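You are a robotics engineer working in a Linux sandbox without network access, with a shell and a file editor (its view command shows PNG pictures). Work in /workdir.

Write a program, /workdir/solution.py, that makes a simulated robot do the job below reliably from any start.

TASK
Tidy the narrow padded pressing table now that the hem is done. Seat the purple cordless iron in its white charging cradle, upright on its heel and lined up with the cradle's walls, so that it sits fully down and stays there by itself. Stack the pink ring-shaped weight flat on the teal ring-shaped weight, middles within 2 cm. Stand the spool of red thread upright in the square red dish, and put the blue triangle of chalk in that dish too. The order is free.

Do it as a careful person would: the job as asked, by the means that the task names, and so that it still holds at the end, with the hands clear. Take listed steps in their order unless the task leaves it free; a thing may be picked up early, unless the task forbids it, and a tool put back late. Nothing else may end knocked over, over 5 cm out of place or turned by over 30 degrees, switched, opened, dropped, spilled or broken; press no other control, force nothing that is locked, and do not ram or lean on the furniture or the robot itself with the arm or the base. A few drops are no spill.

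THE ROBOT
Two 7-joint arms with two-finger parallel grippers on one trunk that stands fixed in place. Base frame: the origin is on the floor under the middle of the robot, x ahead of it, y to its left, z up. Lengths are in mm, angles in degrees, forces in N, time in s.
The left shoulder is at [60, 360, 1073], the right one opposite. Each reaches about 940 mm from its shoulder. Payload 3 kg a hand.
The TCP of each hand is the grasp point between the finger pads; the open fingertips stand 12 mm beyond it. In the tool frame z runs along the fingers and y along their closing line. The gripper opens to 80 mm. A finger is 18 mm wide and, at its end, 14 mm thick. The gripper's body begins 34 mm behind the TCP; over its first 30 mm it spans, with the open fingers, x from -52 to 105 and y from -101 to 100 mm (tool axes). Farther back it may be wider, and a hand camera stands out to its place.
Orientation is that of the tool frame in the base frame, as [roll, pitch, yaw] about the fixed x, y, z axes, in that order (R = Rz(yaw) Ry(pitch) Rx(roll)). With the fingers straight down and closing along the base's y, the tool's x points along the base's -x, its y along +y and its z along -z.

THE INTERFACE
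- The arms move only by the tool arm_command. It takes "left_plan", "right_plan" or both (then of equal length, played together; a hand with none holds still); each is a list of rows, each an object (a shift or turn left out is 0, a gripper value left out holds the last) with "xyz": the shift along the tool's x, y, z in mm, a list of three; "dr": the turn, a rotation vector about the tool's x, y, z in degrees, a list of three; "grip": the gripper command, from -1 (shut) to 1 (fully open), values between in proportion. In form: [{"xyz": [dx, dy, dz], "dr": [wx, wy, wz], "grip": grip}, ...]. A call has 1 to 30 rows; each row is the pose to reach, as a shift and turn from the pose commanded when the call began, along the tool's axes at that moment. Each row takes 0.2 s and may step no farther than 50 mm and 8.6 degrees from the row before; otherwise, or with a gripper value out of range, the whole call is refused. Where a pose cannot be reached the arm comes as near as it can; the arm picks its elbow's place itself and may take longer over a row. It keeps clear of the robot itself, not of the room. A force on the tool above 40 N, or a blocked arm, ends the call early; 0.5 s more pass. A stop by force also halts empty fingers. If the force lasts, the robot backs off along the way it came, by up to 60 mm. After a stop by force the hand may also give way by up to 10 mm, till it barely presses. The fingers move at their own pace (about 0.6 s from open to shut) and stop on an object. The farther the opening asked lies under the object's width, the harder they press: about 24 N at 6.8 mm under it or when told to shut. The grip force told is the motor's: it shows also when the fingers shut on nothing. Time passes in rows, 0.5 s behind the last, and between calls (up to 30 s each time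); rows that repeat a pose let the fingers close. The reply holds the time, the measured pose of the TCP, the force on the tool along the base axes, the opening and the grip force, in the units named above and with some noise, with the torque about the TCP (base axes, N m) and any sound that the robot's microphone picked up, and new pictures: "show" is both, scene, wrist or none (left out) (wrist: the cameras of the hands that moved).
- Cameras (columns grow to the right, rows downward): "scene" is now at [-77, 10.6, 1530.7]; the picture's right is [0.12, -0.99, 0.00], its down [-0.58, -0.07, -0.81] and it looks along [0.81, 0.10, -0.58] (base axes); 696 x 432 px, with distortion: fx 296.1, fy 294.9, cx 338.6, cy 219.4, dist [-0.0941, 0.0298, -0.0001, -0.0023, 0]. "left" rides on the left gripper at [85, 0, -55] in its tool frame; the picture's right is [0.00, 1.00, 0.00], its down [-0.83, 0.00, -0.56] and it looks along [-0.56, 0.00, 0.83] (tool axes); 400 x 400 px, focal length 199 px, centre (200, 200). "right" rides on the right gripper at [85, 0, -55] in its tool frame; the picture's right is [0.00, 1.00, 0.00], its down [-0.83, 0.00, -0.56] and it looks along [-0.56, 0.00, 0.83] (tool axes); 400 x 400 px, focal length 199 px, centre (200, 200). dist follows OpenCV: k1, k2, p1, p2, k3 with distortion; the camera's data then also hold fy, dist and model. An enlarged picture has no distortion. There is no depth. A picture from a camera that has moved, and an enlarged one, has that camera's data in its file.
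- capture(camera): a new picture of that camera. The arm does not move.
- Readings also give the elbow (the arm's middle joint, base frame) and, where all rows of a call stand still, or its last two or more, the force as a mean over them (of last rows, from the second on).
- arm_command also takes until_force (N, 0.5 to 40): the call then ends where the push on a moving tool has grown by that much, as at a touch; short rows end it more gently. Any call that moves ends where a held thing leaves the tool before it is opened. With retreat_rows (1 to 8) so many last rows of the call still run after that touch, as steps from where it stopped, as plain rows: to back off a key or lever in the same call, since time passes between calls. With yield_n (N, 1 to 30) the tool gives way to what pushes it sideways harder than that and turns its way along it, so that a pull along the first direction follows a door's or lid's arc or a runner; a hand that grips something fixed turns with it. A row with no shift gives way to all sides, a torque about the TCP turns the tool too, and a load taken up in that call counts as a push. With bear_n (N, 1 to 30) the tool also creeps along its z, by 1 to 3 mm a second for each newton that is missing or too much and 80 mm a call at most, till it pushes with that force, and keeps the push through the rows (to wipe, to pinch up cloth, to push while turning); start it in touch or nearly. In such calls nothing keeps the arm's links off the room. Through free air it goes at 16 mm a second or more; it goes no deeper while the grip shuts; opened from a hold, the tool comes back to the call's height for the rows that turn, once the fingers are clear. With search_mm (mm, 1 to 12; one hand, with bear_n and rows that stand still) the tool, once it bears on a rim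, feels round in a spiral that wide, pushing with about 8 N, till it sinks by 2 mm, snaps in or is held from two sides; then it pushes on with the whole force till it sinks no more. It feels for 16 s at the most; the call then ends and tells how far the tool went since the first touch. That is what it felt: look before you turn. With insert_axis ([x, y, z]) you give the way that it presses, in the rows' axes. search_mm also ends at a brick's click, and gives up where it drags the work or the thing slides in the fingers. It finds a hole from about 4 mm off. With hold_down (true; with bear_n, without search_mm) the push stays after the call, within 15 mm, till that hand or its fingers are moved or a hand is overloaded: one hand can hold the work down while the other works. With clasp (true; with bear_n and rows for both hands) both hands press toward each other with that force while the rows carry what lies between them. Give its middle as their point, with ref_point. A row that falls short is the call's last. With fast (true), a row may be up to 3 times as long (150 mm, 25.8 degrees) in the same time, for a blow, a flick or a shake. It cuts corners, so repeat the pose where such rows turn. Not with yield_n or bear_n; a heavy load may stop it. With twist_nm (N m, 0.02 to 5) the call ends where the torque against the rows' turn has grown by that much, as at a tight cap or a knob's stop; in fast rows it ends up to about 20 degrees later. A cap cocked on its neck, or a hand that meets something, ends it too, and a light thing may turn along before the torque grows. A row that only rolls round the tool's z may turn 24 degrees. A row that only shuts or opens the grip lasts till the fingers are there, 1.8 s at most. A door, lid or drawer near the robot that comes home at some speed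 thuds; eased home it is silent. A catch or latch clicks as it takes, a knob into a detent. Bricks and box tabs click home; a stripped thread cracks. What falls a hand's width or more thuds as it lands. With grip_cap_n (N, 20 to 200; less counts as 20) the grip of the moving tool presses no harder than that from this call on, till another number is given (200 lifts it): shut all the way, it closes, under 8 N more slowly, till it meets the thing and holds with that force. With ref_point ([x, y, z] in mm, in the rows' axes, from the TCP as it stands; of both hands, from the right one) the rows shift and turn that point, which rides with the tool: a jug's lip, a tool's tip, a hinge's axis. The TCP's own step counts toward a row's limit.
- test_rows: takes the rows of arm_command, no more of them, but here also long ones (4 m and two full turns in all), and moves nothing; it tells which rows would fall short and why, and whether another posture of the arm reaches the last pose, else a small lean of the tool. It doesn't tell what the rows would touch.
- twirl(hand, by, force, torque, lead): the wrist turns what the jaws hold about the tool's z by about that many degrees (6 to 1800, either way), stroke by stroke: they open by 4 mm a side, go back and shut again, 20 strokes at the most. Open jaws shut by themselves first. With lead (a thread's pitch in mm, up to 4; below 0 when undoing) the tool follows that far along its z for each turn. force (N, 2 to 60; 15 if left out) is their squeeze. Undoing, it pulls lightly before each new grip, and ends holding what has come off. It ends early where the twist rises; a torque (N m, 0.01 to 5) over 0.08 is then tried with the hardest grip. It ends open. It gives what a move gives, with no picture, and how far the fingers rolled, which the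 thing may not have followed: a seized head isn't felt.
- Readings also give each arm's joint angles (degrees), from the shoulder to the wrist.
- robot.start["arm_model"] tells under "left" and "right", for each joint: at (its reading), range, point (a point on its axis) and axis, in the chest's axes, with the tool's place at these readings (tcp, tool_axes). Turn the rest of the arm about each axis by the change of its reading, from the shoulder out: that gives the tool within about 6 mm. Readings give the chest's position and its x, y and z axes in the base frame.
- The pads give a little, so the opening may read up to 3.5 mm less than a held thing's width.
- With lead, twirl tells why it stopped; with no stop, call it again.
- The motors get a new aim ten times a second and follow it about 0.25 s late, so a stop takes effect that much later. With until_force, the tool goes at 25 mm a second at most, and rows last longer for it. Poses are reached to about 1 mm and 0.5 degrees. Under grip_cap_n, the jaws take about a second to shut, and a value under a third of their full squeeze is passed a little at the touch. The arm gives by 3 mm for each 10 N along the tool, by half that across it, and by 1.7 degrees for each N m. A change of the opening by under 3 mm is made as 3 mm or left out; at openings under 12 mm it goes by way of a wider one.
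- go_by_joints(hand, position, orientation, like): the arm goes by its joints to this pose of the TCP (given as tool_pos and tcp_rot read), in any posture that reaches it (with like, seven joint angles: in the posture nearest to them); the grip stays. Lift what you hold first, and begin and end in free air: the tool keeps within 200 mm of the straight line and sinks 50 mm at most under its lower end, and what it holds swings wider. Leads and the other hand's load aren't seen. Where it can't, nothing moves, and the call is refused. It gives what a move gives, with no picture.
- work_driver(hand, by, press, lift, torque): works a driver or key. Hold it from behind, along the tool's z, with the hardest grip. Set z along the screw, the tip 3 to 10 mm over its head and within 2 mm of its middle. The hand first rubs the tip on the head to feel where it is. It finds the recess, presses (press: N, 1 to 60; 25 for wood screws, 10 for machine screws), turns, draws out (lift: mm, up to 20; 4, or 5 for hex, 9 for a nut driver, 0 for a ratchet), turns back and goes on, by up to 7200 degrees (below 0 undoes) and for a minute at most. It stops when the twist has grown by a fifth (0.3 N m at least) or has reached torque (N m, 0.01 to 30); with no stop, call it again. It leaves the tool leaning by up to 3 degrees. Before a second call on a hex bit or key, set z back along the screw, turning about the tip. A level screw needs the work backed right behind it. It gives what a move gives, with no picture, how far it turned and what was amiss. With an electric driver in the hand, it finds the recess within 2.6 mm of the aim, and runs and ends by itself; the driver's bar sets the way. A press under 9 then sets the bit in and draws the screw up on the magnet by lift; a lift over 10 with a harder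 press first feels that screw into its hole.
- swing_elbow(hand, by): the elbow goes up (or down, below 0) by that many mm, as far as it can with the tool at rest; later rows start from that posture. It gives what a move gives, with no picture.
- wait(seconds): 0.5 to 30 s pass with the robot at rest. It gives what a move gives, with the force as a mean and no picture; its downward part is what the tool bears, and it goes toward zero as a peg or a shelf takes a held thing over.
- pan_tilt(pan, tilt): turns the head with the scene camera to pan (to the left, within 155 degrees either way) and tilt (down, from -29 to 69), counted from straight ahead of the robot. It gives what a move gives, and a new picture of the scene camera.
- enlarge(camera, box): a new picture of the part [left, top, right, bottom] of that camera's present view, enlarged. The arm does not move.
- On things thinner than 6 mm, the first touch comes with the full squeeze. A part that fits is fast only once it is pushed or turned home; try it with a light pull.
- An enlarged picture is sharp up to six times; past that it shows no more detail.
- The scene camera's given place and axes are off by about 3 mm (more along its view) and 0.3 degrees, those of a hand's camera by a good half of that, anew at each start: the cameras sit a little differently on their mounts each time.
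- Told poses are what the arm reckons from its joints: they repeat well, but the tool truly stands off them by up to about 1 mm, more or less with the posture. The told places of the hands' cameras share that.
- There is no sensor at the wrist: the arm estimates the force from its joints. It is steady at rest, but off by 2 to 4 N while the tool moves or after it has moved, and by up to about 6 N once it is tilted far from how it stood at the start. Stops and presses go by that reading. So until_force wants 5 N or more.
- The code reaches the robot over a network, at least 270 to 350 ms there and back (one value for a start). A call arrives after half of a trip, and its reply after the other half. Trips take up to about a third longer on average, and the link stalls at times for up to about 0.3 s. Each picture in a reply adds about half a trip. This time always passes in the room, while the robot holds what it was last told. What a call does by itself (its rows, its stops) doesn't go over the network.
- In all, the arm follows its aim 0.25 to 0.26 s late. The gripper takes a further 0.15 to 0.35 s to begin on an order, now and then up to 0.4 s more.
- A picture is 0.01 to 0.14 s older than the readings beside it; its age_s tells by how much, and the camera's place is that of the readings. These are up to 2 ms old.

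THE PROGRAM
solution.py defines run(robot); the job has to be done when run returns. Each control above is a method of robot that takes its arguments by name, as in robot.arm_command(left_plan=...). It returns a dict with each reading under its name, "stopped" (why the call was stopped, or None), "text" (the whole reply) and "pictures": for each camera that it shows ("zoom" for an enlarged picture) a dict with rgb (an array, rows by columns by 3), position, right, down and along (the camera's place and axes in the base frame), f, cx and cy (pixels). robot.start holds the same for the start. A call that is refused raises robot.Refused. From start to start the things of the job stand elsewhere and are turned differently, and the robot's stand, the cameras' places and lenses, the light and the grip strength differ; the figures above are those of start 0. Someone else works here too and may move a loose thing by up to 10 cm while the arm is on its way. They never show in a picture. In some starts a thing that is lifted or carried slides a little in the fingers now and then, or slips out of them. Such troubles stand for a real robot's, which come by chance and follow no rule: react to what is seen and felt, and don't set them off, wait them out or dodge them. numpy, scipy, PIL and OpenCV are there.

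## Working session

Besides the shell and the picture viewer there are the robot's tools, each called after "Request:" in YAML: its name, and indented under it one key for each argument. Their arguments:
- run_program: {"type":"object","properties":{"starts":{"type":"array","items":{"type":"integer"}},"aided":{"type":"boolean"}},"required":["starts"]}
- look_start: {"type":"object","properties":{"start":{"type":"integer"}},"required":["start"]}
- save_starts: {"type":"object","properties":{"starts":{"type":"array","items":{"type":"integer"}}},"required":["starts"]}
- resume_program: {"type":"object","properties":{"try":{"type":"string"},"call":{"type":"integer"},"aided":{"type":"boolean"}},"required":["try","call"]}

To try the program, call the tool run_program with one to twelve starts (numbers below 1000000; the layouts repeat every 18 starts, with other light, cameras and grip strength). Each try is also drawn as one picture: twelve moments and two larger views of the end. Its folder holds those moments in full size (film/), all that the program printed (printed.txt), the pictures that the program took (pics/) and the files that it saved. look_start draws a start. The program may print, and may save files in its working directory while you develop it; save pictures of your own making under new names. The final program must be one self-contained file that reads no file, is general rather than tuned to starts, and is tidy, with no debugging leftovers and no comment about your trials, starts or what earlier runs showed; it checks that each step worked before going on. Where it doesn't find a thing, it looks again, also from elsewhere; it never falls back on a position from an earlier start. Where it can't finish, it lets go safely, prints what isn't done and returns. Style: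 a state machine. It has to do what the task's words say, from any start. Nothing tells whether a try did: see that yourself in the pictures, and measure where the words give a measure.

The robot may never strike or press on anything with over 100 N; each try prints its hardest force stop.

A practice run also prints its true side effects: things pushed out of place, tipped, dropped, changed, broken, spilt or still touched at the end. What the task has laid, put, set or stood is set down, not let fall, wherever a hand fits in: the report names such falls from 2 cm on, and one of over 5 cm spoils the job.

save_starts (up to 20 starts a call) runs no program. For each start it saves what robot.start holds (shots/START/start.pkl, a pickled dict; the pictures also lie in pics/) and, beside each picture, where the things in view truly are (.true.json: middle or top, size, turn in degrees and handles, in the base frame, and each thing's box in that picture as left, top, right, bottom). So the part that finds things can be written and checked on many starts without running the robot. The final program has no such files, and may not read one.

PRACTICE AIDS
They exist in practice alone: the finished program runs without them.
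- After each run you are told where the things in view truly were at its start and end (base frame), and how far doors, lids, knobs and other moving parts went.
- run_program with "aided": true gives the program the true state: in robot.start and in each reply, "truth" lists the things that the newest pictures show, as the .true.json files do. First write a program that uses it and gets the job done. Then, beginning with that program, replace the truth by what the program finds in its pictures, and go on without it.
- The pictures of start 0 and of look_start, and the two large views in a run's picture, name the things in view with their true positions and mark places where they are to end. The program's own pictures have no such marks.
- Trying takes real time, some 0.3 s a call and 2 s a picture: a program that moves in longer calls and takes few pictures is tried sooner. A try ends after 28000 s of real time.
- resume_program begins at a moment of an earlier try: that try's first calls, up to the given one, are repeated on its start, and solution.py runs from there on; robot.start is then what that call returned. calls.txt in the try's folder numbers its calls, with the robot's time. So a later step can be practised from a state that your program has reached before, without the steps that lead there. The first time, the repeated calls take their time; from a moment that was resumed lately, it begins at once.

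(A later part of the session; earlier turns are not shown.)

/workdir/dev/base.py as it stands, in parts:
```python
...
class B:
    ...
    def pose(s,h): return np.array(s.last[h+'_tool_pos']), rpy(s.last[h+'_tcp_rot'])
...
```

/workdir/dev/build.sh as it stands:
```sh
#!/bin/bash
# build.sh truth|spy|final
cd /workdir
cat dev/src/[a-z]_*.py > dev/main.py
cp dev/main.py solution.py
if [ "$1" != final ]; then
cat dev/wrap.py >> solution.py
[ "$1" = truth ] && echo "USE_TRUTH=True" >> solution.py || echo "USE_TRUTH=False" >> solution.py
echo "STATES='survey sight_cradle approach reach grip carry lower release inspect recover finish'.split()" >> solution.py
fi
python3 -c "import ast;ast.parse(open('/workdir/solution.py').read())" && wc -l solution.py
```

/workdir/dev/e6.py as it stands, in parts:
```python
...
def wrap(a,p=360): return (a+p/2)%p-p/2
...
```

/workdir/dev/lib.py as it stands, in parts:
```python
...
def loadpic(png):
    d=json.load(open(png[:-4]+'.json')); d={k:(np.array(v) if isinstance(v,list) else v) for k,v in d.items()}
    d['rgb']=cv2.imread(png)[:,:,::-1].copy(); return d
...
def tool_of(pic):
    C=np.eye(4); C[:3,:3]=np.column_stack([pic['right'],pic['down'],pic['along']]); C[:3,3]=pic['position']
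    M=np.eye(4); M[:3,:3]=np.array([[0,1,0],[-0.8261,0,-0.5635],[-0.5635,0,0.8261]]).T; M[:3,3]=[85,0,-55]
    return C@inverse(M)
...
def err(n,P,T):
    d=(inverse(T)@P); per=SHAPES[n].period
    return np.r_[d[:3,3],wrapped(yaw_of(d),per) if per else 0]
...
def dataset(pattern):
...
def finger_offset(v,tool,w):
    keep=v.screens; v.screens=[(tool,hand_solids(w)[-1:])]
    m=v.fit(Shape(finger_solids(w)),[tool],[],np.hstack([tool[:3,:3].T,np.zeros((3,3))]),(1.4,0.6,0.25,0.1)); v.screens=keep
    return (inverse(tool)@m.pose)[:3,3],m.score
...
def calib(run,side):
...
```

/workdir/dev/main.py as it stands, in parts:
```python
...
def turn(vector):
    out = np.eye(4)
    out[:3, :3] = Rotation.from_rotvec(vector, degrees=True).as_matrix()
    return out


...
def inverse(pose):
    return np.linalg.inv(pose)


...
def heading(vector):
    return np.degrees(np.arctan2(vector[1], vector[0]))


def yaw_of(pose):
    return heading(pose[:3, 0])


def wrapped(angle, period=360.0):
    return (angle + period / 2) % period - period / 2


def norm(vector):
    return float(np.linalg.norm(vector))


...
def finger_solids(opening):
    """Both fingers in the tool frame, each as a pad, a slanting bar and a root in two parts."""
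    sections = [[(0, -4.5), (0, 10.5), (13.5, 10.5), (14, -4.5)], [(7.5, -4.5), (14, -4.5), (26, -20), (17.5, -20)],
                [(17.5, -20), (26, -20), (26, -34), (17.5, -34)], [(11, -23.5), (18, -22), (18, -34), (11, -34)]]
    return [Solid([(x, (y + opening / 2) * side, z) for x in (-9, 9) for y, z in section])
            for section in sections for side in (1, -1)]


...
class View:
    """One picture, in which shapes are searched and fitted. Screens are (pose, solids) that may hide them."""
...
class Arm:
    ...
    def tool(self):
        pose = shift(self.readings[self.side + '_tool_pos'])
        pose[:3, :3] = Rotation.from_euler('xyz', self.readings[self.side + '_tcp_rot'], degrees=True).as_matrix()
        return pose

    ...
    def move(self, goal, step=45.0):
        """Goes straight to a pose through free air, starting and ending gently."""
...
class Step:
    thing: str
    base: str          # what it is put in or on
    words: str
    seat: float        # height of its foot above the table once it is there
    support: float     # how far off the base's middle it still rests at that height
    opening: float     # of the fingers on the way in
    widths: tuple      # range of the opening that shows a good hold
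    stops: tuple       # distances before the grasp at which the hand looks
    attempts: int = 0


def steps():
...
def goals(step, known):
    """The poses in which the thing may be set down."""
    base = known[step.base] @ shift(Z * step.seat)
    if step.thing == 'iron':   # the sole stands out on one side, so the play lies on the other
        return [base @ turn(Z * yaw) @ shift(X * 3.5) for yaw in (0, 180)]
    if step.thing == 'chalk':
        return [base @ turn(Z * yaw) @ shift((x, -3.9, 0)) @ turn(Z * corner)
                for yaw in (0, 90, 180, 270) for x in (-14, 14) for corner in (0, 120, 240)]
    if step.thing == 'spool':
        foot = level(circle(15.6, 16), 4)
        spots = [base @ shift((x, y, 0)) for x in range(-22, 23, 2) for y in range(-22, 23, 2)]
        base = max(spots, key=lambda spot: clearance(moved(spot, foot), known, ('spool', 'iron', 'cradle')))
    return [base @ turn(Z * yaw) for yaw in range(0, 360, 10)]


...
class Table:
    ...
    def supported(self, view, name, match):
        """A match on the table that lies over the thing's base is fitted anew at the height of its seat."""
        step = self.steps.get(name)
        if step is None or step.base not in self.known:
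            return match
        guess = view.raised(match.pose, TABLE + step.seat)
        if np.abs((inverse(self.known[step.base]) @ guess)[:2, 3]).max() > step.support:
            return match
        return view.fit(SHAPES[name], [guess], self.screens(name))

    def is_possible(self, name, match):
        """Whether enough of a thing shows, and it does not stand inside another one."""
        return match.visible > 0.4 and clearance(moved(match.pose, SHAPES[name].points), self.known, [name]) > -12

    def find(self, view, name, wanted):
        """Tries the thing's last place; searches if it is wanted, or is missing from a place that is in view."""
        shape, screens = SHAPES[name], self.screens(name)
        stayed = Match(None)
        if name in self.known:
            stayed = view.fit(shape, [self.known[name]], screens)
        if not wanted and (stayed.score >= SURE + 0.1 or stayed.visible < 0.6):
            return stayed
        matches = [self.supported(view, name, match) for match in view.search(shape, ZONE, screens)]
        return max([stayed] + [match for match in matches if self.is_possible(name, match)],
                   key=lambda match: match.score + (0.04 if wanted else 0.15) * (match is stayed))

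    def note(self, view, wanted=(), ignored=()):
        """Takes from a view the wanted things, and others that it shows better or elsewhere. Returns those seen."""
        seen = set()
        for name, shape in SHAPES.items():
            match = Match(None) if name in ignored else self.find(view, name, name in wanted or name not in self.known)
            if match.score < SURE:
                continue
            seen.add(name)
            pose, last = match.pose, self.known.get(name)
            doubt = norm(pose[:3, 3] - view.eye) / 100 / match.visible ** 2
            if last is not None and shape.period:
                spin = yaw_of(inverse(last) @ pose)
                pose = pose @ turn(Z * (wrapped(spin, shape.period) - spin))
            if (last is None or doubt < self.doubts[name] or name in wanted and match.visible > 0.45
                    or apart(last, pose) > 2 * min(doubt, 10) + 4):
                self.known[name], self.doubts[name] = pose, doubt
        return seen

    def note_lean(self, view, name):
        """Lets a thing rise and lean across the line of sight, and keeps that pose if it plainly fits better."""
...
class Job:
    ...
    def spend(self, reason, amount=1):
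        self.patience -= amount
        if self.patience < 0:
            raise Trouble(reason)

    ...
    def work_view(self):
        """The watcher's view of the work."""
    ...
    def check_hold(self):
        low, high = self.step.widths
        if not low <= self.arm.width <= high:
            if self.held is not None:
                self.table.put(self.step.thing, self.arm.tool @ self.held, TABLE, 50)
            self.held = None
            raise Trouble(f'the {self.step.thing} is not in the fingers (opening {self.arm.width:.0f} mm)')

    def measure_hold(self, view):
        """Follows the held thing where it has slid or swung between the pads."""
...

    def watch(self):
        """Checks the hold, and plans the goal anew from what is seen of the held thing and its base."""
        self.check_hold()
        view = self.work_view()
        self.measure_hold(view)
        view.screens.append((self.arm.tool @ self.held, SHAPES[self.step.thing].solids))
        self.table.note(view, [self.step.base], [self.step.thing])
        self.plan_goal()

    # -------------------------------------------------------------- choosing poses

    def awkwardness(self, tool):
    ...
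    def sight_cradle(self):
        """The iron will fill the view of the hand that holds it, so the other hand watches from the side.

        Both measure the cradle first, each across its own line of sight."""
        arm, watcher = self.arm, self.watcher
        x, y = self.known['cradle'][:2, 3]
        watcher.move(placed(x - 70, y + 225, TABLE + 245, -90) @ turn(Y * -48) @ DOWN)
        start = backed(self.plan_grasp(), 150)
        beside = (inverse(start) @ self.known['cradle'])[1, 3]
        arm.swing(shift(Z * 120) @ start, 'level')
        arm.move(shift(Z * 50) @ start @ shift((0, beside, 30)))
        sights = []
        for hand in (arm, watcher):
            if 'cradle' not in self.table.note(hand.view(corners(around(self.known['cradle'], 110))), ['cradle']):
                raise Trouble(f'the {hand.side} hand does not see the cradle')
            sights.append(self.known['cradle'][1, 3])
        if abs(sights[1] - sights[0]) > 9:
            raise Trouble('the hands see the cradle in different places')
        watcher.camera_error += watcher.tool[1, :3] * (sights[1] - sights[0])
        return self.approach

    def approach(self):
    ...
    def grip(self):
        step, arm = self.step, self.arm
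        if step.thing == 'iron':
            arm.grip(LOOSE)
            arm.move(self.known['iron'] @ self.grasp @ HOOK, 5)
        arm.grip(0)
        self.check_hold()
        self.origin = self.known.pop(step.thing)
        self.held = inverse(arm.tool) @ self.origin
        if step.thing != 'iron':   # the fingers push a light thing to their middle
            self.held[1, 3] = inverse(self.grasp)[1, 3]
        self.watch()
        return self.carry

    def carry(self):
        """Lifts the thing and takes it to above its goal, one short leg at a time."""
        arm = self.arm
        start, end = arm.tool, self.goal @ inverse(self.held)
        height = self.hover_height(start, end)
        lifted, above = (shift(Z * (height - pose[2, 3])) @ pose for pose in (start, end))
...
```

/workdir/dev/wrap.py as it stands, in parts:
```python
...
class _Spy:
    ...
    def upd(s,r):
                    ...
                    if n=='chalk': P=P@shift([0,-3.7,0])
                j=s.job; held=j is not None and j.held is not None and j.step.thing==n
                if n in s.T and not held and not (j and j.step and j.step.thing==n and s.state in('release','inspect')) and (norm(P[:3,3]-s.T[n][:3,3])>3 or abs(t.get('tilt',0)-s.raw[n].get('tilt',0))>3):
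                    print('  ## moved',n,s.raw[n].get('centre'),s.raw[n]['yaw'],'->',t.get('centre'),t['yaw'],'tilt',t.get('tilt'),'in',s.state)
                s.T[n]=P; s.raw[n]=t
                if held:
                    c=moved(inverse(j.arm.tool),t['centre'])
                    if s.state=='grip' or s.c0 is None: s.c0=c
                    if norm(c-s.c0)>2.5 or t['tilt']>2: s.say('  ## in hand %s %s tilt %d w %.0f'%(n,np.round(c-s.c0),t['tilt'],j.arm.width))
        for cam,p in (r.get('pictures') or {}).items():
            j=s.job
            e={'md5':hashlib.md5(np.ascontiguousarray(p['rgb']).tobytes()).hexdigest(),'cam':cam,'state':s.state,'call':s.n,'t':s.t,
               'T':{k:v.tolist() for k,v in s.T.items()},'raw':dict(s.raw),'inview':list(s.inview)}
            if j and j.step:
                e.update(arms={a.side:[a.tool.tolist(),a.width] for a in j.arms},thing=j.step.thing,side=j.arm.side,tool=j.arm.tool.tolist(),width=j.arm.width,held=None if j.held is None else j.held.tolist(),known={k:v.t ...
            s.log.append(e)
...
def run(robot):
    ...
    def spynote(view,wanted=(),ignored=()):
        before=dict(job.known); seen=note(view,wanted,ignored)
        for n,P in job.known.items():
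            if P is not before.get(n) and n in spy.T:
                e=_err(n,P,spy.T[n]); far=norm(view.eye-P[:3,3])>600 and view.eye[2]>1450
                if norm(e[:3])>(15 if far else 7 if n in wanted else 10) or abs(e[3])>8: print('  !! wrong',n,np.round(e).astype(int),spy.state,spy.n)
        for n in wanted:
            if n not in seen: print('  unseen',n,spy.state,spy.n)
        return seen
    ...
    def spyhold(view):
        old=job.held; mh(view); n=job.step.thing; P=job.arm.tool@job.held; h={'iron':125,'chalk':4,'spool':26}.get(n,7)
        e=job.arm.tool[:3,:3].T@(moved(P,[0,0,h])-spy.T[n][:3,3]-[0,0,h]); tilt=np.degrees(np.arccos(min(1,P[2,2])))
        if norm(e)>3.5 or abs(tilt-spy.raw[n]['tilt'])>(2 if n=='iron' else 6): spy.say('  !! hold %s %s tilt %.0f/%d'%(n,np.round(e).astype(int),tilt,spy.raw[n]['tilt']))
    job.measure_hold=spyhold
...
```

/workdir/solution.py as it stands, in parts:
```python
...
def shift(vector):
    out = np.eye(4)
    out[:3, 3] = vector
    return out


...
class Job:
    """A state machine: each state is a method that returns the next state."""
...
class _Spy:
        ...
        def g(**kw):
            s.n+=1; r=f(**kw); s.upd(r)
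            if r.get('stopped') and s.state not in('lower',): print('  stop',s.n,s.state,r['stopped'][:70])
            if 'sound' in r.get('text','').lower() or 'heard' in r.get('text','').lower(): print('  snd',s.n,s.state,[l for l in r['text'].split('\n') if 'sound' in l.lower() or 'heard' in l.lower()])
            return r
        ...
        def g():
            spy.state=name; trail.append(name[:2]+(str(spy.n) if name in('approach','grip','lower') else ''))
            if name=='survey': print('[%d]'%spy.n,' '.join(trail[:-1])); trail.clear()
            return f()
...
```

View /tmp/m.png

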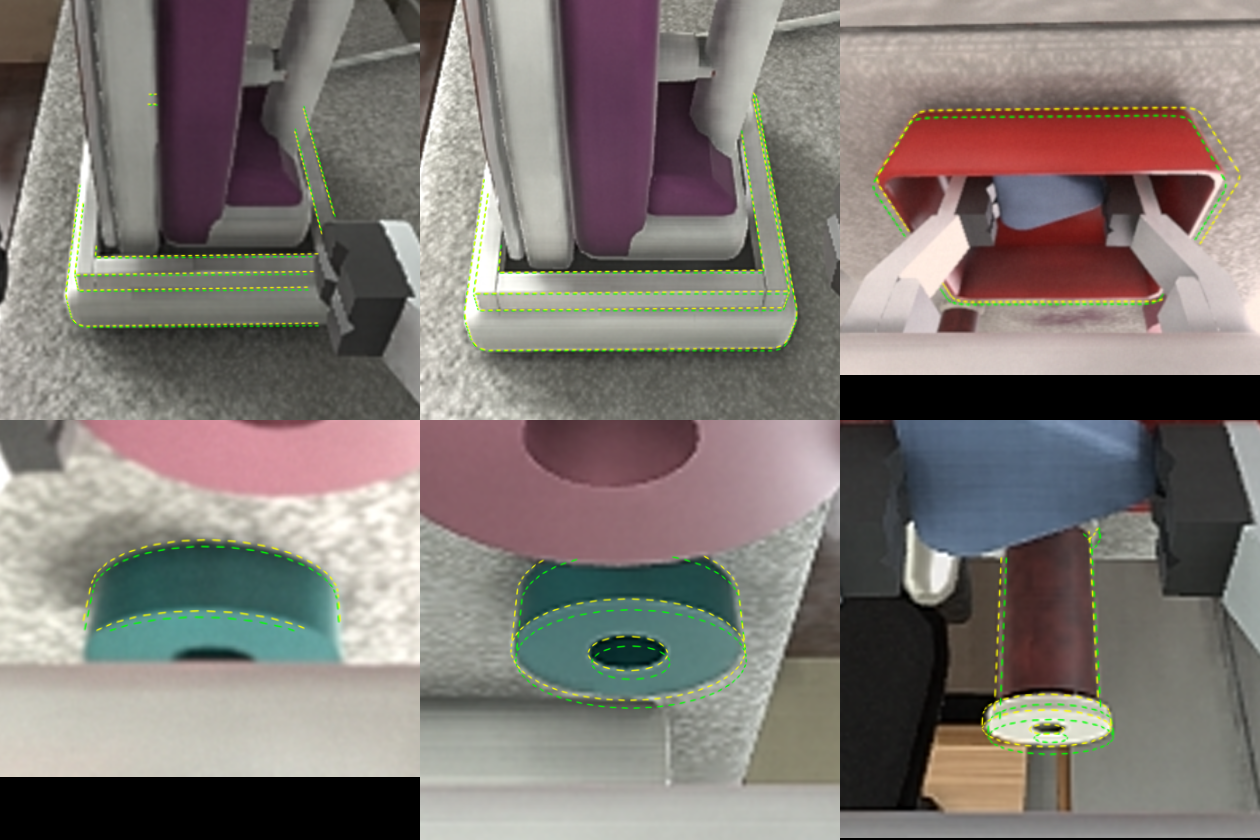

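```bash
cd /workdir && cat > /tmp/t8.py <<'E'
exec(open('/workdir/dev/lib.py').read())
for run,lo,hi,n,b in (('015_start28',19,42,'iron','cradle'),('015_start33',44,82,'chalk','dish'),('015_start34',30,42,'iron','cradle')):
  print(run)
  for e in dataset(run):
    if lo<=e['call']<=hi:
        T=e['T']; K=e['known']; P=e['tool']@e['held'] if e['held'] is not None else K[n]
        rel=inverse(T[b])@T[n]; relk=inverse(K[b])@P
        print(e['call'],e['state'],e['cam'],'w%.1f'%e['width'],'tool',e['tool'][:3,3].round(1),'true rel',rel[:3,3].round(1),round(yaw_of(rel)),'tilt',e['raw'][n]['tilt'],'| believed',relk[:3,3].round(1),round(yaw_of(relk)),'base err',err(b,K[b],T[b]).round(1))
E
python3 /tmp/t8.py
```

```text
015_start28
19 reach zoom w60.9 tool [ 572.6    2.5 1017.6] true rel [ 102.9 -200.7    0. ] 0 tilt 0 | believed [-103.7  200.3    0. ] -179 base err [ 1.5 -0.9  0.  -0.6]
23 grip zoom w54.3 tool [ 575.4    2.7 1037.7] true rel [ 102.9 -200.7    0. ] 0 tilt 0 | believed [-103.7  200.3    0. ] -179 base err [ 1.5 -0.9  0.  -0.6]
25 carry zoom w54.0 tool [ 575.1    2.8 1096.8] true rel [ 103.  -199.7   59. ] 0 tilt 0 | believed [-102.6  198.2   59.2] -178 base err [ 1.8 -0.6  0.  -0.6]
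27 carry zoom w54.0 tool [ 686.3   70.6 1097.7] true rel [ 45.8 -84.3  60. ] -1 tilt 0 | believed [-44.3  82.2  60.2] -179 base err [ 1.7 -0.7  0.  -0.6]
29 carry zoom w54.0 tool [ 764.5  117.4 1097.8] true rel [ 5.8 -2.5 61. ] -2 tilt 0 | believed [-4.  -0.  60.4] -180 base err [ 1.6 -0.7  0.  -0.6]
32 lower zoom w54.0 tool [ 765.2  118.  1080.7] true rel [ 5.9 -1.5 43. ] -2 tilt 1 | believed [-4.6  0.3 43.9] 180 base err [ 1.8 -0.8  0.  -0.6]
34 lower zoom w54.0 tool [ 766.1  116.6 1096.9] true rel [ 7.  -0.6 59. ] -2 tilt 1 | believed [-3.4 -0.5 59.6] 180 base err [ 1.9 -0.7  0.  -0.4]
37 lower zoom w54.0 tool [ 766.6  117.1 1067.6] true rel [ 6.  -0.5 30. ] -1 tilt 0 | believed [-4.2 -1.1 30.5] 180 base err [ 1.8 -0.6  0.  -0.4]
42 inspect left w61.2 tool [ 654.   109.7 1061.3] true rel [ 6.9 -1.6 30. ] -1 tilt 0 | believed [-4.1  0.2 30. ] 180 base err [ 2.  -0.5  0.  -0.3]
015_start33
44 survey zoom w61.2 tool [ 430.  -359.6 1249.7] true rel [-125.7   33.5    0. ] -177 tilt 0 | believed [129.4 -35.7   0. ] 2 base err [ 6.  -5.7  0.  -0.1]
47 approach left w54.0 tool [ 466.1  100.3 1009.7] true rel [-125.7   33.5    0. ] -177 tilt 0 | believed [129.4 -35.7   0. ] 2 base err [ 6.  -5.7  0.  -0.1]
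50 reach left w54.0 tool [470.8 103.3 951.5] true rel [-125.7   33.5    0. ] -177 tilt 0 | believed [122.4 -32.7   0. ] 3 base err [-4.   1.6  0.   0.3]
52 reach left w54.0 tool [469.9 104.1 910.3] true rel [-125.7   33.5    0. ] -177 tilt 0 | believed [123.2 -31.8   0. ] 4 base err [-4.   1.6  0.   0.3]
54 grip left w36.0 tool [469.8 103.8 910.5] true rel [-126.8   33.5    0. ] -176 tilt 0 | believed [124.7 -27.8   0. ] 3 base err [-4.   1.6  0.   0.3]
56 carry left w36.0 tool [470.  103.8 952.6] true rel [-126.8   33.5   42. ] -176 tilt 0 | believed [125.2 -26.9  44.4] 3 base err [-4.   1.6  0.   0.3]
58 carry left w36.0 tool [430.8 -11.5 953.1] true rel [-12.7  -6.4  42. ] 121 tilt 5 | believed [13.7  4.2 44.4] -60 base err [-5.4 -2.3  0.   0.3]
60 carry left w36.0 tool [430.  -43.6 952.6] true rel [19.3 -5.8 42. ] 121 tilt 6 | believed [-13.9   4.7  43.8] -60 base err [-0.9 -2.1  0.   0.3]
63 lower left w36.0 tool [430.9 -45.4 916. ] true rel [21.3 -5.8  6. ] 121 tilt 6 | believed [-14.    3.9   7.2] -60 base err [ 0.8 -3.1  0.   0.3]
65 lower left w36.0 tool [430.5 -45.3 952.9] true rel [21.3 -6.8 42. ] 121 tilt 5 | believed [-12.4   6.4  44.2] -61 base err [ 2.2 -1.   0.   1.1]
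68 lower left w36.0 tool [431.7 -46.2 932.8] true rel [21.3 -5.8 22. ] 121 tilt 6 | believed [-14.6   3.3  24. ] -60 base err [ 0.  -2.8  0.   0.3]
70 lower left w36.0 tool [430.7 -45.2 953.3] true rel [20.3 -6.8 42. ] 121 tilt 5 | believed [-13.3   3.1  44.6] -60 base err [ 0.3 -4.   0.   0.3]
72 carry left w36.0 tool [431.9 -18.8 953.4] true rel [-6.7 -5.3 42. ] 121 tilt 5 | believed [13.5  3.6 44.7] -60 base err [ 0.7 -2.7  0.   0.4]
74 carry left w36.0 tool [435.9 -16.7 952.9] true rel [-8.8 -1.3 42. ] 121 tilt 6 | believed [14.   4.  44.1] -60 base err [-0.9  1.8  0.   0.4]
76 carry left w36.0 tool [431.7 -16.7 952.7] true rel [-8.7 -5.3 42. ] 121 tilt 5 | believed [14.   3.9 44. ] -60 base err [-0.9 -2.5  0.   0.3]
79 lower left w36.0 tool [431.5 -16.5 916.6] true rel [-8.7 -6.3  6. ] 121 tilt 6 | believed [14.   4.   7.8] -60 base err [-1.  -2.6  0.   0.4]
82 inspect left w43.0 tool [ 432.    -6.2 1015.5] true rel [-8.7 -6.2  4. ] 122 tilt 0 | believed [14.  4.  4.] -60 base err [-1.  -2.6  0.   0.4]
015_start34
31 carry zoom w54.0 tool [ 753.   134.1 1101.3] true rel [ 2.1  0.9 64. ] 0 tilt 0 | believed [-4.3  0.7 62.8] 180 base err [-1.3  0.3  0.   0.2]
34 lower zoom w54.0 tool [ 750.6  134.2 1067.7] true rel [ 0.9 -1.1 30. ] 0 tilt 0 | believed [-3.4  0.5 29.1] 180 base err [-1.1  0.3  0.   0.1]
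39 inspect left w61.0 tool [ 639.2  126.4 1062.1] true rel [ 2.9 -1.2 30. ] -1 tilt 0 | believed [-3.2  2.9 30. ] 180 base err [-0.9  0.3  0.   0.1]
40 inspect right w61.0 tool [ 639.2  126.4 1062.1] true rel [ 2.9 -1.2 30. ] -1 tilt 0 | believed [ 1.8  0.3 30. ] -179 base err [-0.6  0.6  0.   0.3]
```

```bash
cd /workdir && cat > /tmp/t9.py <<'E'
exec(open('/workdir/dev/lib.py').read())
for d in sorted(glob.glob('runs/01[45]*')):
    run=os.path.basename(d); o=[]
    for side in ('left','right'):
        pic=loadpic(f'{d}/pics/000_{side}.png'); off,s=finger_offset(View(pic),tool_of(pic),80.0)
        o.append('%s first %s %.2f later %s'%(side,off.round(1),s,calib(run,side)[0].round(1)))
    D=dataset(run); e=[e for e in D if e['state']=='lower' and e['thing']=='iron'][0]; rel=inverse(e['T']['cradle'])@e['T']['iron']
    print(run[4:],' | '.join(o),'iron rel',rel[:3,3].round(1),round(yaw_of(rel)))
E
python3 /tmp/t9.py
```

```text
start25 left first [-0.6  1.5 -2.2] 0.43 later [-1.   0.8 -1.2] | right first [-1.1  1.   0.4] 0.41 later [-0.8  2.2  0.4] iron rel [ 3.9 -2.2 30. ] -2
start26 left first [-0.4  1.5 -1.4] 0.40 later [-1.2  1.3 -0.1] | right first [ 0.4 -0.2 -1.2] 0.41 later [ 0.7  0.9 -1.7] iron rel [ 1.9 -1.1 30. ] -2
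start27 left first [ 0.9  0.1 -2.9] 0.38 later [ 0.4 -0.5 -1.8] | right first [ 1.1 -1.2 -0.5] 0.36 later [ 1.3  0.  -0. ] iron rel [ 6.  -0.4 30. ] 0
start28 left first [ 0.5  1.4 -3.8] 0.41 later [-0.3  0.7 -1.9] | right first [ 1.4 -0.6 -2.5] 0.40 later [ 1.4  0.4 -2.4] iron rel [ 5.9 -1.5 43. ] -2
start29 left first [-1.3  0.3 -3.5] 0.42 later [-1.6 -0.2 -2.4] | right first [ 0.6 -1.8 -4.3] 0.42 later [ 0.9 -0.8 -4.3] iron rel [ 2.9 -1.4 30. ] -2
start30 left first [ 0.5 -0.7 -0.5] 0.40 later [-0.  -1.   0.3] | right first [-0.8  1.2 -1.9] 0.41 later [-0.7  2.  -2.1] iron rel [ 1.1 -1.9 30. ] 0
start31 left first [ 1.2 -1.7 -3. ] 0.42 later [ 0.5 -1.8 -1.9] | right first [-0.3  0.  -1.2] 0.32 later [-0.2  0.9 -1.1] iron rel [ 3.1 -0.8 30. ] -1
start32 left first [ 0.7 -0.1 -0.5] 0.40 later [-0.  -0.8  0.8] | right first [ 1.4  1.1 -3.2] 0.39 later [ 1.8  2.1 -3.7] iron rel [ 6.  -0.7 30. ] -3
start33 left first [-0.5 -1.2 -3.5] 0.41 later [-0.8 -1.5 -2.7] | right first [-1.2  0.2  0.8] 0.38 later [-1.   1.5  0.8] iron rel [ 5.   0.1 30. ] -2
start34 left first [ 3.   1.  -2.2] 0.41 later [ 2.2  0.8 -1. ] | right first [-0.1  0.4 -1.4] 0.41 later [ 0.   1.4 -1.5] iron rel [ 0.9 -1.1 30. ] 0
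```

```bash
cd /workdir && dev/build.sh spy && cat >> solution.py <<'E'
_steps=steps
def steps(): return _steps()[:1]
_goals=goals
def goals(step,known): return [g@shift(X*-7.5) for g in _goals(step,known)]
def is_done(step,known): return step.attempts>0
_lower=Job.lower
def lower(self):
    r=_lower(self); s=self.robot; rel=inverse(s.T['cradle'])@s.T['iron']; print('lowered',rel[:3,3].round(1),s.raw['iron'],self.arm.readings['right_force'],self.arm.readings['right_wrist_torque']); return r
Job.lower=lower
E
```

```text
1146 solution.py
```

Request:
run_program:
  starts: [25,30]
  aided: true

```text
start 25: the program ran to its end; ended at 42 s after 16 calls; force stops 0; side effects: none; picture: runs/016_start25/film.png
truly, at the start (base frame, mm): cordless iron middle [546.0, -78.0, 1022.0], turned -87.0 degrees; iron charging base top [740.0, 35.0, 927.0], turned -87.0 degrees; pattern weight middle [410.0, -17.0, 904.0], turned -25.0 degrees; pattern weight middle [599.0, 101.0, 904.0], turned -43.0 degrees; thread spool middle [448.0, -126.0, 923.0], turned -170.0 degrees; red sorting dish middle [289.0, -22.0, 909.0], turned 28.0 degrees; tailors chalk middle [264.0, 72.0, 901.0], turned -178.0 degrees; cordless iron heat dial middle [546.0, -93.0, 982.0], turned to 0.0 degrees (shut 0.0, open 180.0); door magnet middle [787.0, -415.0, 1240.0], turned -87.0 degrees; iron charging base middle [740.0, 35.0, 919.0], turned -87.0 degrees; thimble middle [278.0, -129.0, 909.0], turned -87.0 degrees; left locker left door middle [794.0, -437.0, 825.0], turned to 0.0 degrees (shut 0.0, open 100.0)
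truly, at the end (base frame, mm): cordless iron middle [546.0, -78.0, 1022.0], turned -87.0 degrees; iron charging base top [740.0, 35.0, 927.0], turned -87.0 degrees; pattern weight middle [410.0, -17.0, 904.0], turned -25.0 degrees; pattern weight middle [599.0, 101.0, 904.0], turned -43.0 degrees; thread spool middle [448.0, -126.0, 923.0], turned -170.0 degrees; red sorting dish middle [289.0, -22.0, 909.0], turned 28.0 degrees; tailors chalk middle [264.0, 72.0, 901.0], turned -178.0 degrees; door magnet middle [787.0, -415.0, 1240.0], turned -87.0 degrees; cordless iron heat dial middle [546.0, -93.0, 982.0], turned to 0.0 degrees (shut 0.0, open 180.0); thimble middle [278.0, -129.0, 909.0], turned -87.0 degrees
truly, parts that move: cordless iron heat dial turns from 0 (shut) to 180 (open) degrees: 0 at the start, 0 to 0 on the way, 0 at the end; left locker left door turns from 0 (shut) to 100 (open) degrees: 0 at the start, 0 to 0 on the way, 0 at the end; left leaf's pull-out prop slides from 0 (shut) to 160 (open) mm: 0 at the start, 0 to 0 on the way, 0 at the end; right leaf's pull-out prop slides from 0 (shut) to 160 (open) mm: 0 at the start, 0 to 0 on the way, 0 at the end
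[0] 
[12] si ap9
All done.
calls 16 time 41.7 cpu 10

start 30: the program ran to its end; ended at 43 s after 16 calls; force stops 0; side effects: none; picture: runs/016_start30/film.png
truly, at the start (base frame, mm): cordless iron middle [550.0, -78.0, 1022.0], turned -94.0 degrees; iron charging base top [758.0, 10.0, 927.0], turned -94.0 degrees; pattern weight middle [429.0, 85.0, 904.0], turned -179.0 degrees; pattern weight middle [529.0, 33.0, 904.0], turned 19.0 degrees; thread spool middle [472.0, -44.0, 923.0], turned 73.0 degrees; red sorting dish middle [316.0, 3.0, 909.0], turned -94.0 degrees; tailors chalk middle [426.0, 7.0, 901.0], turned 84.0 degrees; cordless iron heat dial middle [549.0, -93.0, 982.0], turned to 0.0 degrees (shut 0.0, open 180.0); door magnet middle [748.0, -442.0, 1240.0], turned -94.0 degrees; iron charging base middle [758.0, 10.0, 919.0], turned -94.0 degrees; left locker left door middle [752.0, -464.0, 825.0], turned to 0.0 degrees (shut 0.0, open 100.0); thimble middle [279.0, -95.0, 909.0], turned -94.0 degrees; iron base cord middle [962.0, -146.0, 898.0]
truly, at the end (base frame, mm): cordless iron middle [550.0, -78.0, 1022.0], turned -94.0 degrees; iron charging base top [758.0, 10.0, 927.0], turned -94.0 degrees; pattern weight middle [429.0, 85.0, 904.0], turned -179.0 degrees; pattern weight middle [529.0, 33.0, 904.0], turned 19.0 degrees; thread spool middle [472.0, -44.0, 923.0], turned 73.0 degrees; red sorting dish middle [316.0, 3.0, 909.0], turned -94.0 degrees; tailors chalk middle [426.0, 7.0, 901.0], turned 84.0 degrees; cordless iron heat dial middle [549.0, -93.0, 982.0], turned to 0.0 degrees (shut 0.0, open 180.0)
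truly, parts that move: cordless iron heat dial turns from 0 (shut) to 180 (open) degrees: 0 at the start, 0 to 0 on the way, 0 at the end; left locker left door turns from 0 (shut) to 100 (open) degrees: 0 at the start, 0 to 0 on the way, 0 at the end; left leaf's pull-out prop slides from 0 (shut) to 160 (open) mm: 0 at the start, 0 to 0 on the way, 0 at the end; right leaf's pull-out prop slides from 0 (shut) to 160 (open) mm: 0 at the start, 0 to 0 on the way, 0 at the end
[0] 
[12] si ap9
All done.
calls 16 time 42.4 cpu 11
```

```bash
cd /workdir && sed -i 's/^def is_done(step,known): return step.attempts>0/_L=[]\ndef is_done(step,known): return bool(_L)/; s/^    r=_lower(self); s=self.robot;/    r=_lower(self); _L.append(1); s=self.robot;/' solution.py && tail -9 solution.py
```

```text
def steps(): return _steps()[:1]
_goals=goals
def goals(step,known): return [g@shift(X*-7.5) for g in _goals(step,known)]
_L=[]
def is_done(step,known): return bool(_L)
_lower=Job.lower
def lower(self):
    r=_lower(self); _L.append(1); s=self.robot; rel=inverse(s.T['cradle'])@s.T['iron']; print('lowered',rel[:3,3].round(1),s.raw['iron'],self.arm.readings['right_force'],self.arm.readings['right_wrist_torque']); return r
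Job.lower=lower
```

Request:
run_program:
  starts: [30]
  aided: true

```text
start 30: the program ran to its end; ended at 98 s after 42 calls; force stops 0; side effects: none; picture: runs/017_start30/film.png
truly, at the start (base frame, mm): cordless iron middle [550.0, -78.0, 1022.0], turned -94.0 degrees; iron charging base top [758.0, 10.0, 927.0], turned -94.0 degrees; pattern weight middle [429.0, 85.0, 904.0], turned -179.0 degrees; pattern weight middle [529.0, 33.0, 904.0], turned 19.0 degrees; thread spool middle [472.0, -44.0, 923.0], turned 73.0 degrees; red sorting dish middle [316.0, 3.0, 909.0], turned -94.0 degrees; tailors chalk middle [426.0, 7.0, 901.0], turned 84.0 degrees; cordless iron heat dial middle [549.0, -93.0, 982.0], turned to 0.0 degrees (shut 0.0, open 180.0); door magnet middle [748.0, -442.0, 1240.0], turned -94.0 degrees; iron charging base middle [758.0, 10.0, 919.0], turned -94.0 degrees; left locker left door middle [752.0, -464.0, 825.0], turned to 0.0 degrees (shut 0.0, open 100.0); thimble middle [279.0, -95.0, 909.0], turned -94.0 degrees; iron base cord middle [962.0, -146.0, 898.0]
truly, at the end (base frame, mm): cordless iron middle [757.0, 14.0, 1053.0], turned -94.0 degrees; iron charging base top [758.0, 10.0, 927.0], turned -94.0 degrees; pattern weight middle [429.0, 85.0, 904.0], turned -179.0 degrees; pattern weight middle [529.0, 33.0, 904.0], turned 19.0 degrees; thread spool middle [472.0, -44.0, 923.0], turned 73.0 degrees; red sorting dish middle [316.0, 3.0, 909.0], turned -94.0 degrees; tailors chalk middle [426.0, 7.0, 901.0], turned 84.0 degrees; door magnet middle [748.0, -442.0, 1240.0], turned -94.0 degrees
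truly, parts that move: cordless iron heat dial turns from 0 (shut) to 180 (open) degrees: 0 at the start, 0 to 0 on the way, 0 at the end; left locker left door turns from 0 (shut) to 100 (open) degrees: 0 at the start, 0 to 0 on the way, 0 at the end; left leaf's pull-out prop slides from 0 (shut) to 160 (open) mm: 0 at the start, 0 to 0 on the way, 0 at the end; right leaf's pull-out prop slides from 0 (shut) to 160 (open) mm: 0 at the start, 0 to 0 on the way, 0 at the end
[0] 
  !! hold iron [-3  0  0] tilt 0/0 lower 32
lowered [-6.  -0.4 32. ] {'name': 'cordless iron', 'centre': [758.0, 16.0, 1054.0], 'size': [98.0, 88.0, 250.0], 'yaw': -94.0, 'tilt': 0, 'foot_top_z': [929.0, 1179.0], 'handles': [[755.0, -19.0, 1029.0]]} [0.0, 1.4, -5.8] [0.76, 0.6, 0.32]
  !! wrong iron [ 9  9 -1  6] inspect 37
[38] si ap9 re gr19 ca ca ca ca lo29 re in
All done.
calls 42 time 97.4 cpu 25
```

```bash
cd /workdir && cat > /tmp/t10.py <<'E'
exec(open('/workdir/dev/lib.py').read())
R=[]
for d in sorted(glob.glob('runs/01[45]*')):
    run=os.path.basename(d); D=dataset(run)
    g=[e for e in D if e['state']=='grip' and e['thing']=='iron'][0]; r=[e for e in D if e['state']=='reach' and e['thing']=='iron']
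    c=[e for e in D if e['state']=='carry' and e['thing']=='iron'][-1]; l=[e for e in D if e['state']=='lower' and e['thing']=='iron'][0]
    def ex(P,T): d=inverse(T)@P; return np.r_[d[:2,3],wrapped(yaw_of(d),180)]
    ti=inverse(c['T']['iron'])@c['tool']
    row=np.r_[ex(r[0]['known']['iron'],r[0]['T']['iron']),ex(g['tool']@g['held'],g['T']['iron']),ex(c['tool']@c['held'],c['T']['iron']),ex(l['tool']@l['held'],l['T']['iron']),ex(c['known']['cradle'],c['T']['cradle']),ti[:2,3],heading(ti[:3,2])]
    R.append(row); print(run[4:],' | '.join(str(row[i:i+3].round(1)) for i in range(0,18,3)))
R=np.array(R); print('iron seen | at grip | carry | lowered | cradle | tool in iron'); print(R.mean(0).round(1)); print(R.std(0).round(1))
E
python3 /tmp/t10.py
```

```text
start25 [ 1.  -1.7  2.3] | [ 0.  -1.6  2.3] | [-0.3  3.9  2.2] | [1.  2.5 1.7] | [ 0.7 -0.  -0.1] | [-22.3 -11.7  92. ]
start26 [-0.5 -0.5  1.5] | [-0.6 -1.5  1.5] | [-0.7  2.7  0.9] | [0.3 2.2 1.4] | [-0.5  1.1 -0.3] | [-22.9 -10.7  91. ]
start27 [3.  2.1 0.6] | [ 1.1  2.2 -0.4] | [1.  1.  0.4] | [0.5 0.1 0.4] | [ 2.1 -0.9  0.3] | [-20.7  -6.9  90.2]
start28 [ 0.4 -1.4  0.9] | [ 0.4 -1.4  0.9] | [-0.2  1.8  1.5] | [0.5 0.4 1.4] | [ 1.6 -0.7 -0.6] | [-22.  -11.4  91.3]
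start29 [-1.4 -0.7  1. ] | [-0.6 -1.8  1. ] | [-1.2  0.5  1.3] | [-1.4  1.7  1.3] | [-1.8 -0.  -0.7] | [-22.8 -10.5  91.1]
start30 [ 0.4  1.2 -2.2] | [ 0.3  1.2 -0.2] | [ 0.1 -0.7 -0.9] | [ 0.9 -0.2 -0.3] | [-1.8 -2.   0.1] | [-22.5  -8.4  89.2]
start31 [-0.3  0.6  1.8] | [-0.3  0.6  1.8] | [-0.6  1.9  1.1] | [0.3 0.3 1.7] | [-1.  -1.2  0.9] | [-22.2  -9.4  90.9]
start32 [-0.2 -1.1  2.8] | [-0.2 -1.1  2.8] | [-0.3  2.8  2.4] | [-0.6  1.8  3. ] | [ 2.   0.5 -0.1] | [-22.2 -11.7  92.2]
start33 [-0.   0.1  2.3] | [ 0.  -0.9  2.3] | [ 0.3 -0.6  2.1] | [ 0.5 -0.1  2.2] | [ 2.1 -0.5  0.3] | [-22.1 -10.7  91.8]
start34 [ 0.2  0.8 -0.4] | [0.2 0.8 0.6] | [ 0.9 -1.2  0.1] | [ 1.4  0.9 -0.2] | [-1.3  0.3  0.2] | [-22.7  -8.4  90.2]
iron seen | at grip | carry | lowered | cradle | tool in iron
[  0.3  -0.1   1.1   0.   -0.3   1.3  -0.1   1.2   1.1   0.3   1.    1.3
   0.2  -0.3   0.  -22.2 -10.   91. ]
[1.1 1.2 1.4 0.5 1.3 1.  0.6 1.6 1.  0.8 1.  1.  1.6 0.9 0.5 0.6 1.5 0.9]
```

```bash
cd /workdir && python3 dev/case.py 015_start33 47 chalk 015_start33 50 chalk 015_start33 52 chalk && cat > /tmp/t11.py <<'E'
exec(open('/workdir/dev/lib.py').read())
for d in sorted(glob.glob('runs/01[45]*')):
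    run=os.path.basename(d); D=dataset(run); o=[]
    for n in ('chalk','spool','pink ring'):
        r=[e for e in D if e['state']=='reach' and e['thing']==n][-1]; g=[e for e in D if e['state']=='grip' and e['thing']==n][-1]
        o.append('%s %s %s'%(n[:4],g['side'][0],(g['held'][:3,3]-(inverse(g['tool'])@g['T'][n])[:3,3]).round(1)))
    print(run[4:],' | '.join(o))
E
python3 /tmp/t11.py
```

```text
015_start33 47 chalk approach dist 186 | true: 0.60 v1.00 [0.9 0.6 0.  0.6] | stayed: 0.60 v1.00 [0.7 0.4 0.  0.6] | chosen: 0.69 v1.00 [-0.2 -0.7  0.   3.9]
015_start33 50 chalk reach dist 136 | true: 0.68 v1.00 [0.9 1.2 0.  0.6] | stayed: 0.68 v1.00 [1.  1.1 0.  0.3] | chosen: 0.68 v1.00 [1.  1.1 0.  0.3]
015_start33 52 chalk reach dist 108 | true: 0.64 v1.00 [ 1.6  2.4  0.  -0.2] | stayed: 0.63 v1.00 [ 1.7  2.4  0.  -0.2] | chosen: 0.63 v1.00 [ 1.7  2.4  0.  -0.2]
start25 chal r [ 0.5 -0.4 -0. ] | spoo l [ 3.4  0.5 -0. ] | pink l [-0.4  0.2  0. ]
start26 chal r [ 0.7 -0.2  0. ] | spoo r [ 0.8  0.4 -0. ] | pink l [-0.8  0.7 -0. ]
start27 chal r [-0.6  0.1  0. ] | spoo l [ 4.3 -0.5 -0. ] | pink l [ 1.3  0.1 -0. ]
start28 chal r [ 0.7  0.2 -0. ] | spoo r [ 2.4 -0.3  0. ] | pink l [ 1.2  0.1 -0. ]
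start29 chal r [ 1.7  0.4 -0. ] | spoo r [ 3.4 -0.1  0. ] | pink l [1.5 0.1 0. ]
start30 chal r [ 1.5  0.1 -0. ] | spoo r [2.2 0.1 0. ] | pink l [ 1.1 -0.2 -0. ]
start31 chal l [ 1.1 -0.2  0. ] | spoo l [2.6 0.3 0. ] | pink l [ 0.1  0.4 -0. ]
start32 chal r [ 1.1  0.7 -0. ] | spoo l [ 1.9  0.  -0. ] | pink l [ 0.2  0.1 -0. ]
start33 chal l [ 5.2 -0.2 -0. ] | spoo r [2.3 0.2 0. ] | pink l [ 0.6  0.2 -0. ]
start34 chal r [1.8 0.  0. ] | spoo r [1.2 0.6 0. ] | pink l [ 1.2 -0.1 -0. ]
```

View /tmp/m.png

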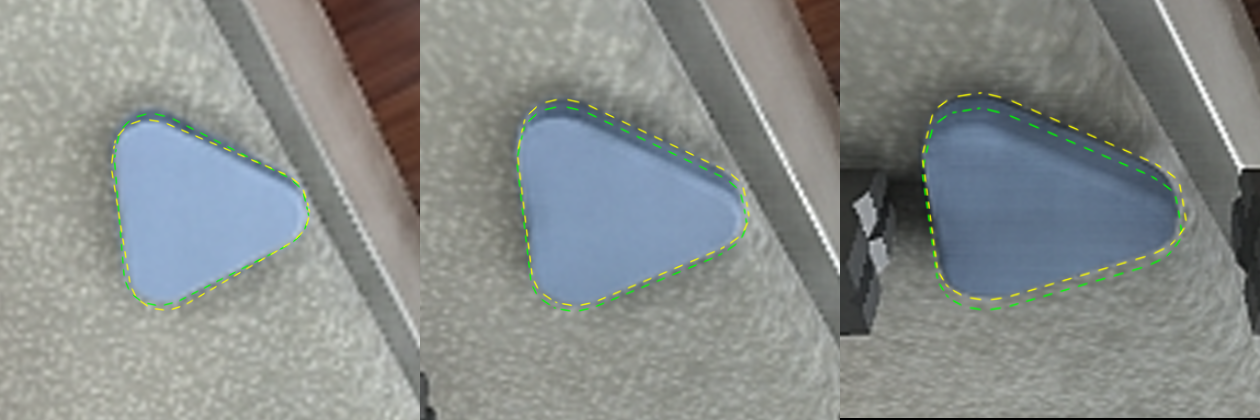

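```bash
cd /workdir && ls shots | tr '\n' ' ' && cat > /tmp/t12.py <<'E'
exec(open('/workdir/dev/lib.py').read())
seen={}
for d in sorted(glob.glob('runs/*')):
    if os.path.exists(d+'/pics/000_left.png'): seen[d.split('start')[1]]=d
for d in glob.glob('shots/*'):
    if os.path.exists(d+'/pics/000_left.png'): seen[os.path.basename(d)]=d
for side in ('left','right'):
    R=[]
    for k,d in seen.items():
        pic=loadpic(f'{d}/pics/000_{side}.png'); T=tool_of(pic)
        if T[2,2]>-0.99: continue
        off,s=finger_offset(View(pic),T,80.0); R.append(np.r_[off,s])
    R=np.array(R); print(side,len(R),R.mean(0).round(2),R.std(0).round(2),R[:,3].min())
E
python3 /tmp/t12.py
```

```text
0 1 10 11 12 13 14 15 16 17 2 3 4 5 6 7 8 9 left 34 [ 0.64  0.05 -1.99  0.4 ] [1.34 0.88 1.46 0.02] 0.35852901679792376
right 34 [-0.06 -0.07 -1.19  0.4 ] [1.01 0.92 1.87 0.02] 0.32014225951475467
```

```bash
cd /workdir && cat > dev/ed.py <<'E'
def sub(f,a,b):
    s=open(f).read(); assert s.count(a)==1,(f,a,s.count(a)); open(f,'w').write(s.replace(a,b))
A,B,C,D,E=['/workdir/dev/src/%s.py'%n for n in('a_geom','b_see','c_arm','d_plan','e_job')]
W='/workdir/dev/wrap.py'
E
python3 - <<'E'
exec(open('/workdir/dev/ed.py').read())
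sub(A,'''    sections = [[(0, -4.5), (0, 10.5), (13.5, 10.5), (14, -4.5)], [(7.5, -4.5), (14, -4.5), (26, -20), (17.5, -20)],
                [(17.5, -20), (26, -20), (26, -34), (17.5, -34)], [(11, -23.5), (18, -22), (18, -34), (11, -34)]]
''','''    sections = [[(0, -6), (0, 9), (13.5, 9), (14, -6)], [(7.5, -6), (14, -6), (26, -21.5), (17.5, -21.5)],
                [(17.5, -21.5), (26, -21.5), (26, -35), (17.5, -35)], [(11, -25), (18, -23.5), (18, -35), (11, -35)]]
''')
sub(D,'''        return max([stayed] + [match for match in matches if self.is_possible(name, match)],
                   key=lambda match: match.score + (0.04 if wanted else 0.15) * (match is stayed))
''','''        margin = 0.04 if wanted else 0.15   # by which a match elsewhere has to be better; more if it is partly hidden
        return max([stayed] + [match for match in matches if self.is_possible(name, match)],
                   key=lambda match: match.score - (match is not stayed) * (margin + 0.3 * (1 - match.visible)))
''')
sub(D,"            doubt = norm(pose[:3, 3] - view.eye) / 100 / match.visible ** 2\n","            ray = view.eye - pose[:3, 3]\n            doubt = ray @ ray / ray[2] / 130 / match.visible ** 2   # grows with distance and with a flat angle\n")
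sub(D,"    attempts: int = 0\n","    attempts: int = 0\n    misses: int = 0    # times that it came down on something else than its seat\n")
sub(D,'''        return [base @ turn(Z * yaw) @ shift(X * 3.5) for yaw in (0, 180)]''','''        return [base @ turn(Z * yaw) @ shift(X * (2.8, 0.3, 5.3)[step.misses % 3]) for yaw in (0, 180)]''')
sub(D,"    if step.thing == 'iron':   # the sole stands out on one side, so the play lies on the other","    if step.thing == 'iron':   # the sole stands out, so the play lies on the handle's side; a miss shifts the aim")
sub(E,"    def watch(self):","    def watch(self, wanted=()):")
sub(E,"self.table.note(view, [self.step.base], [self.step.thing])","self.table.note(view, wanted, [self.step.thing])")
sub(E,'''        watcher.camera_error += watcher.tool[1, :3] * (sights[1] - sights[0])
''','''        watcher.camera_error += watcher.tool[1, :3] * (sights[1] - sights[0])
        self.known['cradle'][1, 3] = sights[0]
''')
sub(E,'''        self.watch()
        miss = inverse(self.goal) @ arm.tool @ self.held
        if touched and abs(miss[2, 3]) < 6 and norm(miss[:2, 3]) < 8:
            return self.release
        arm.move(above, 15)
        self.spend(f'the {self.step.thing} does not go down in its place', 3)
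        self.watch()
''','''        self.check_hold()
        self.measure_hold(self.work_view())
        if touched and abs((arm.tool @ self.held - self.goal)[2, 3]) < 6:
            return self.release
        self.step.misses += 1
        arm.move(above, 15)
        self.spend(f'the {self.step.thing} does not go down in its place', 3)
        self.watch([self.step.base])
''')
sub(E,'''        step = self.step
        for arm in dict.fromkeys([self.watcher, self.arm]):
            view = arm.view()
            self.table.note(view, [step.thing, step.base])
            if step.thing == 'iron':
                self.table.note_lean(view, 'iron')
        return self.survey
''','''        step, view = self.step, self.arm.view()
        self.table.note(view, [step.thing, step.base])
        if step.thing == 'iron':
            self.table.note_lean(view, 'iron')
        return self.survey
''')
sub(W,"if norm(c-s.c0)>2.5 or t['tilt']>2:","if norm(c-s.c0)>2.5 or t['tilt']>(1 if n=='iron' else 7):")
sub(W,"if norm(e)>3.5 or","if norm(e)>4.5 or")
sub(W,"if n not in seen: print","if n not in seen and not(n=='teal ring' and spy.state=='inspect'): print")
E
dev/build.sh spy
```

```text
1149 solution.py
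```

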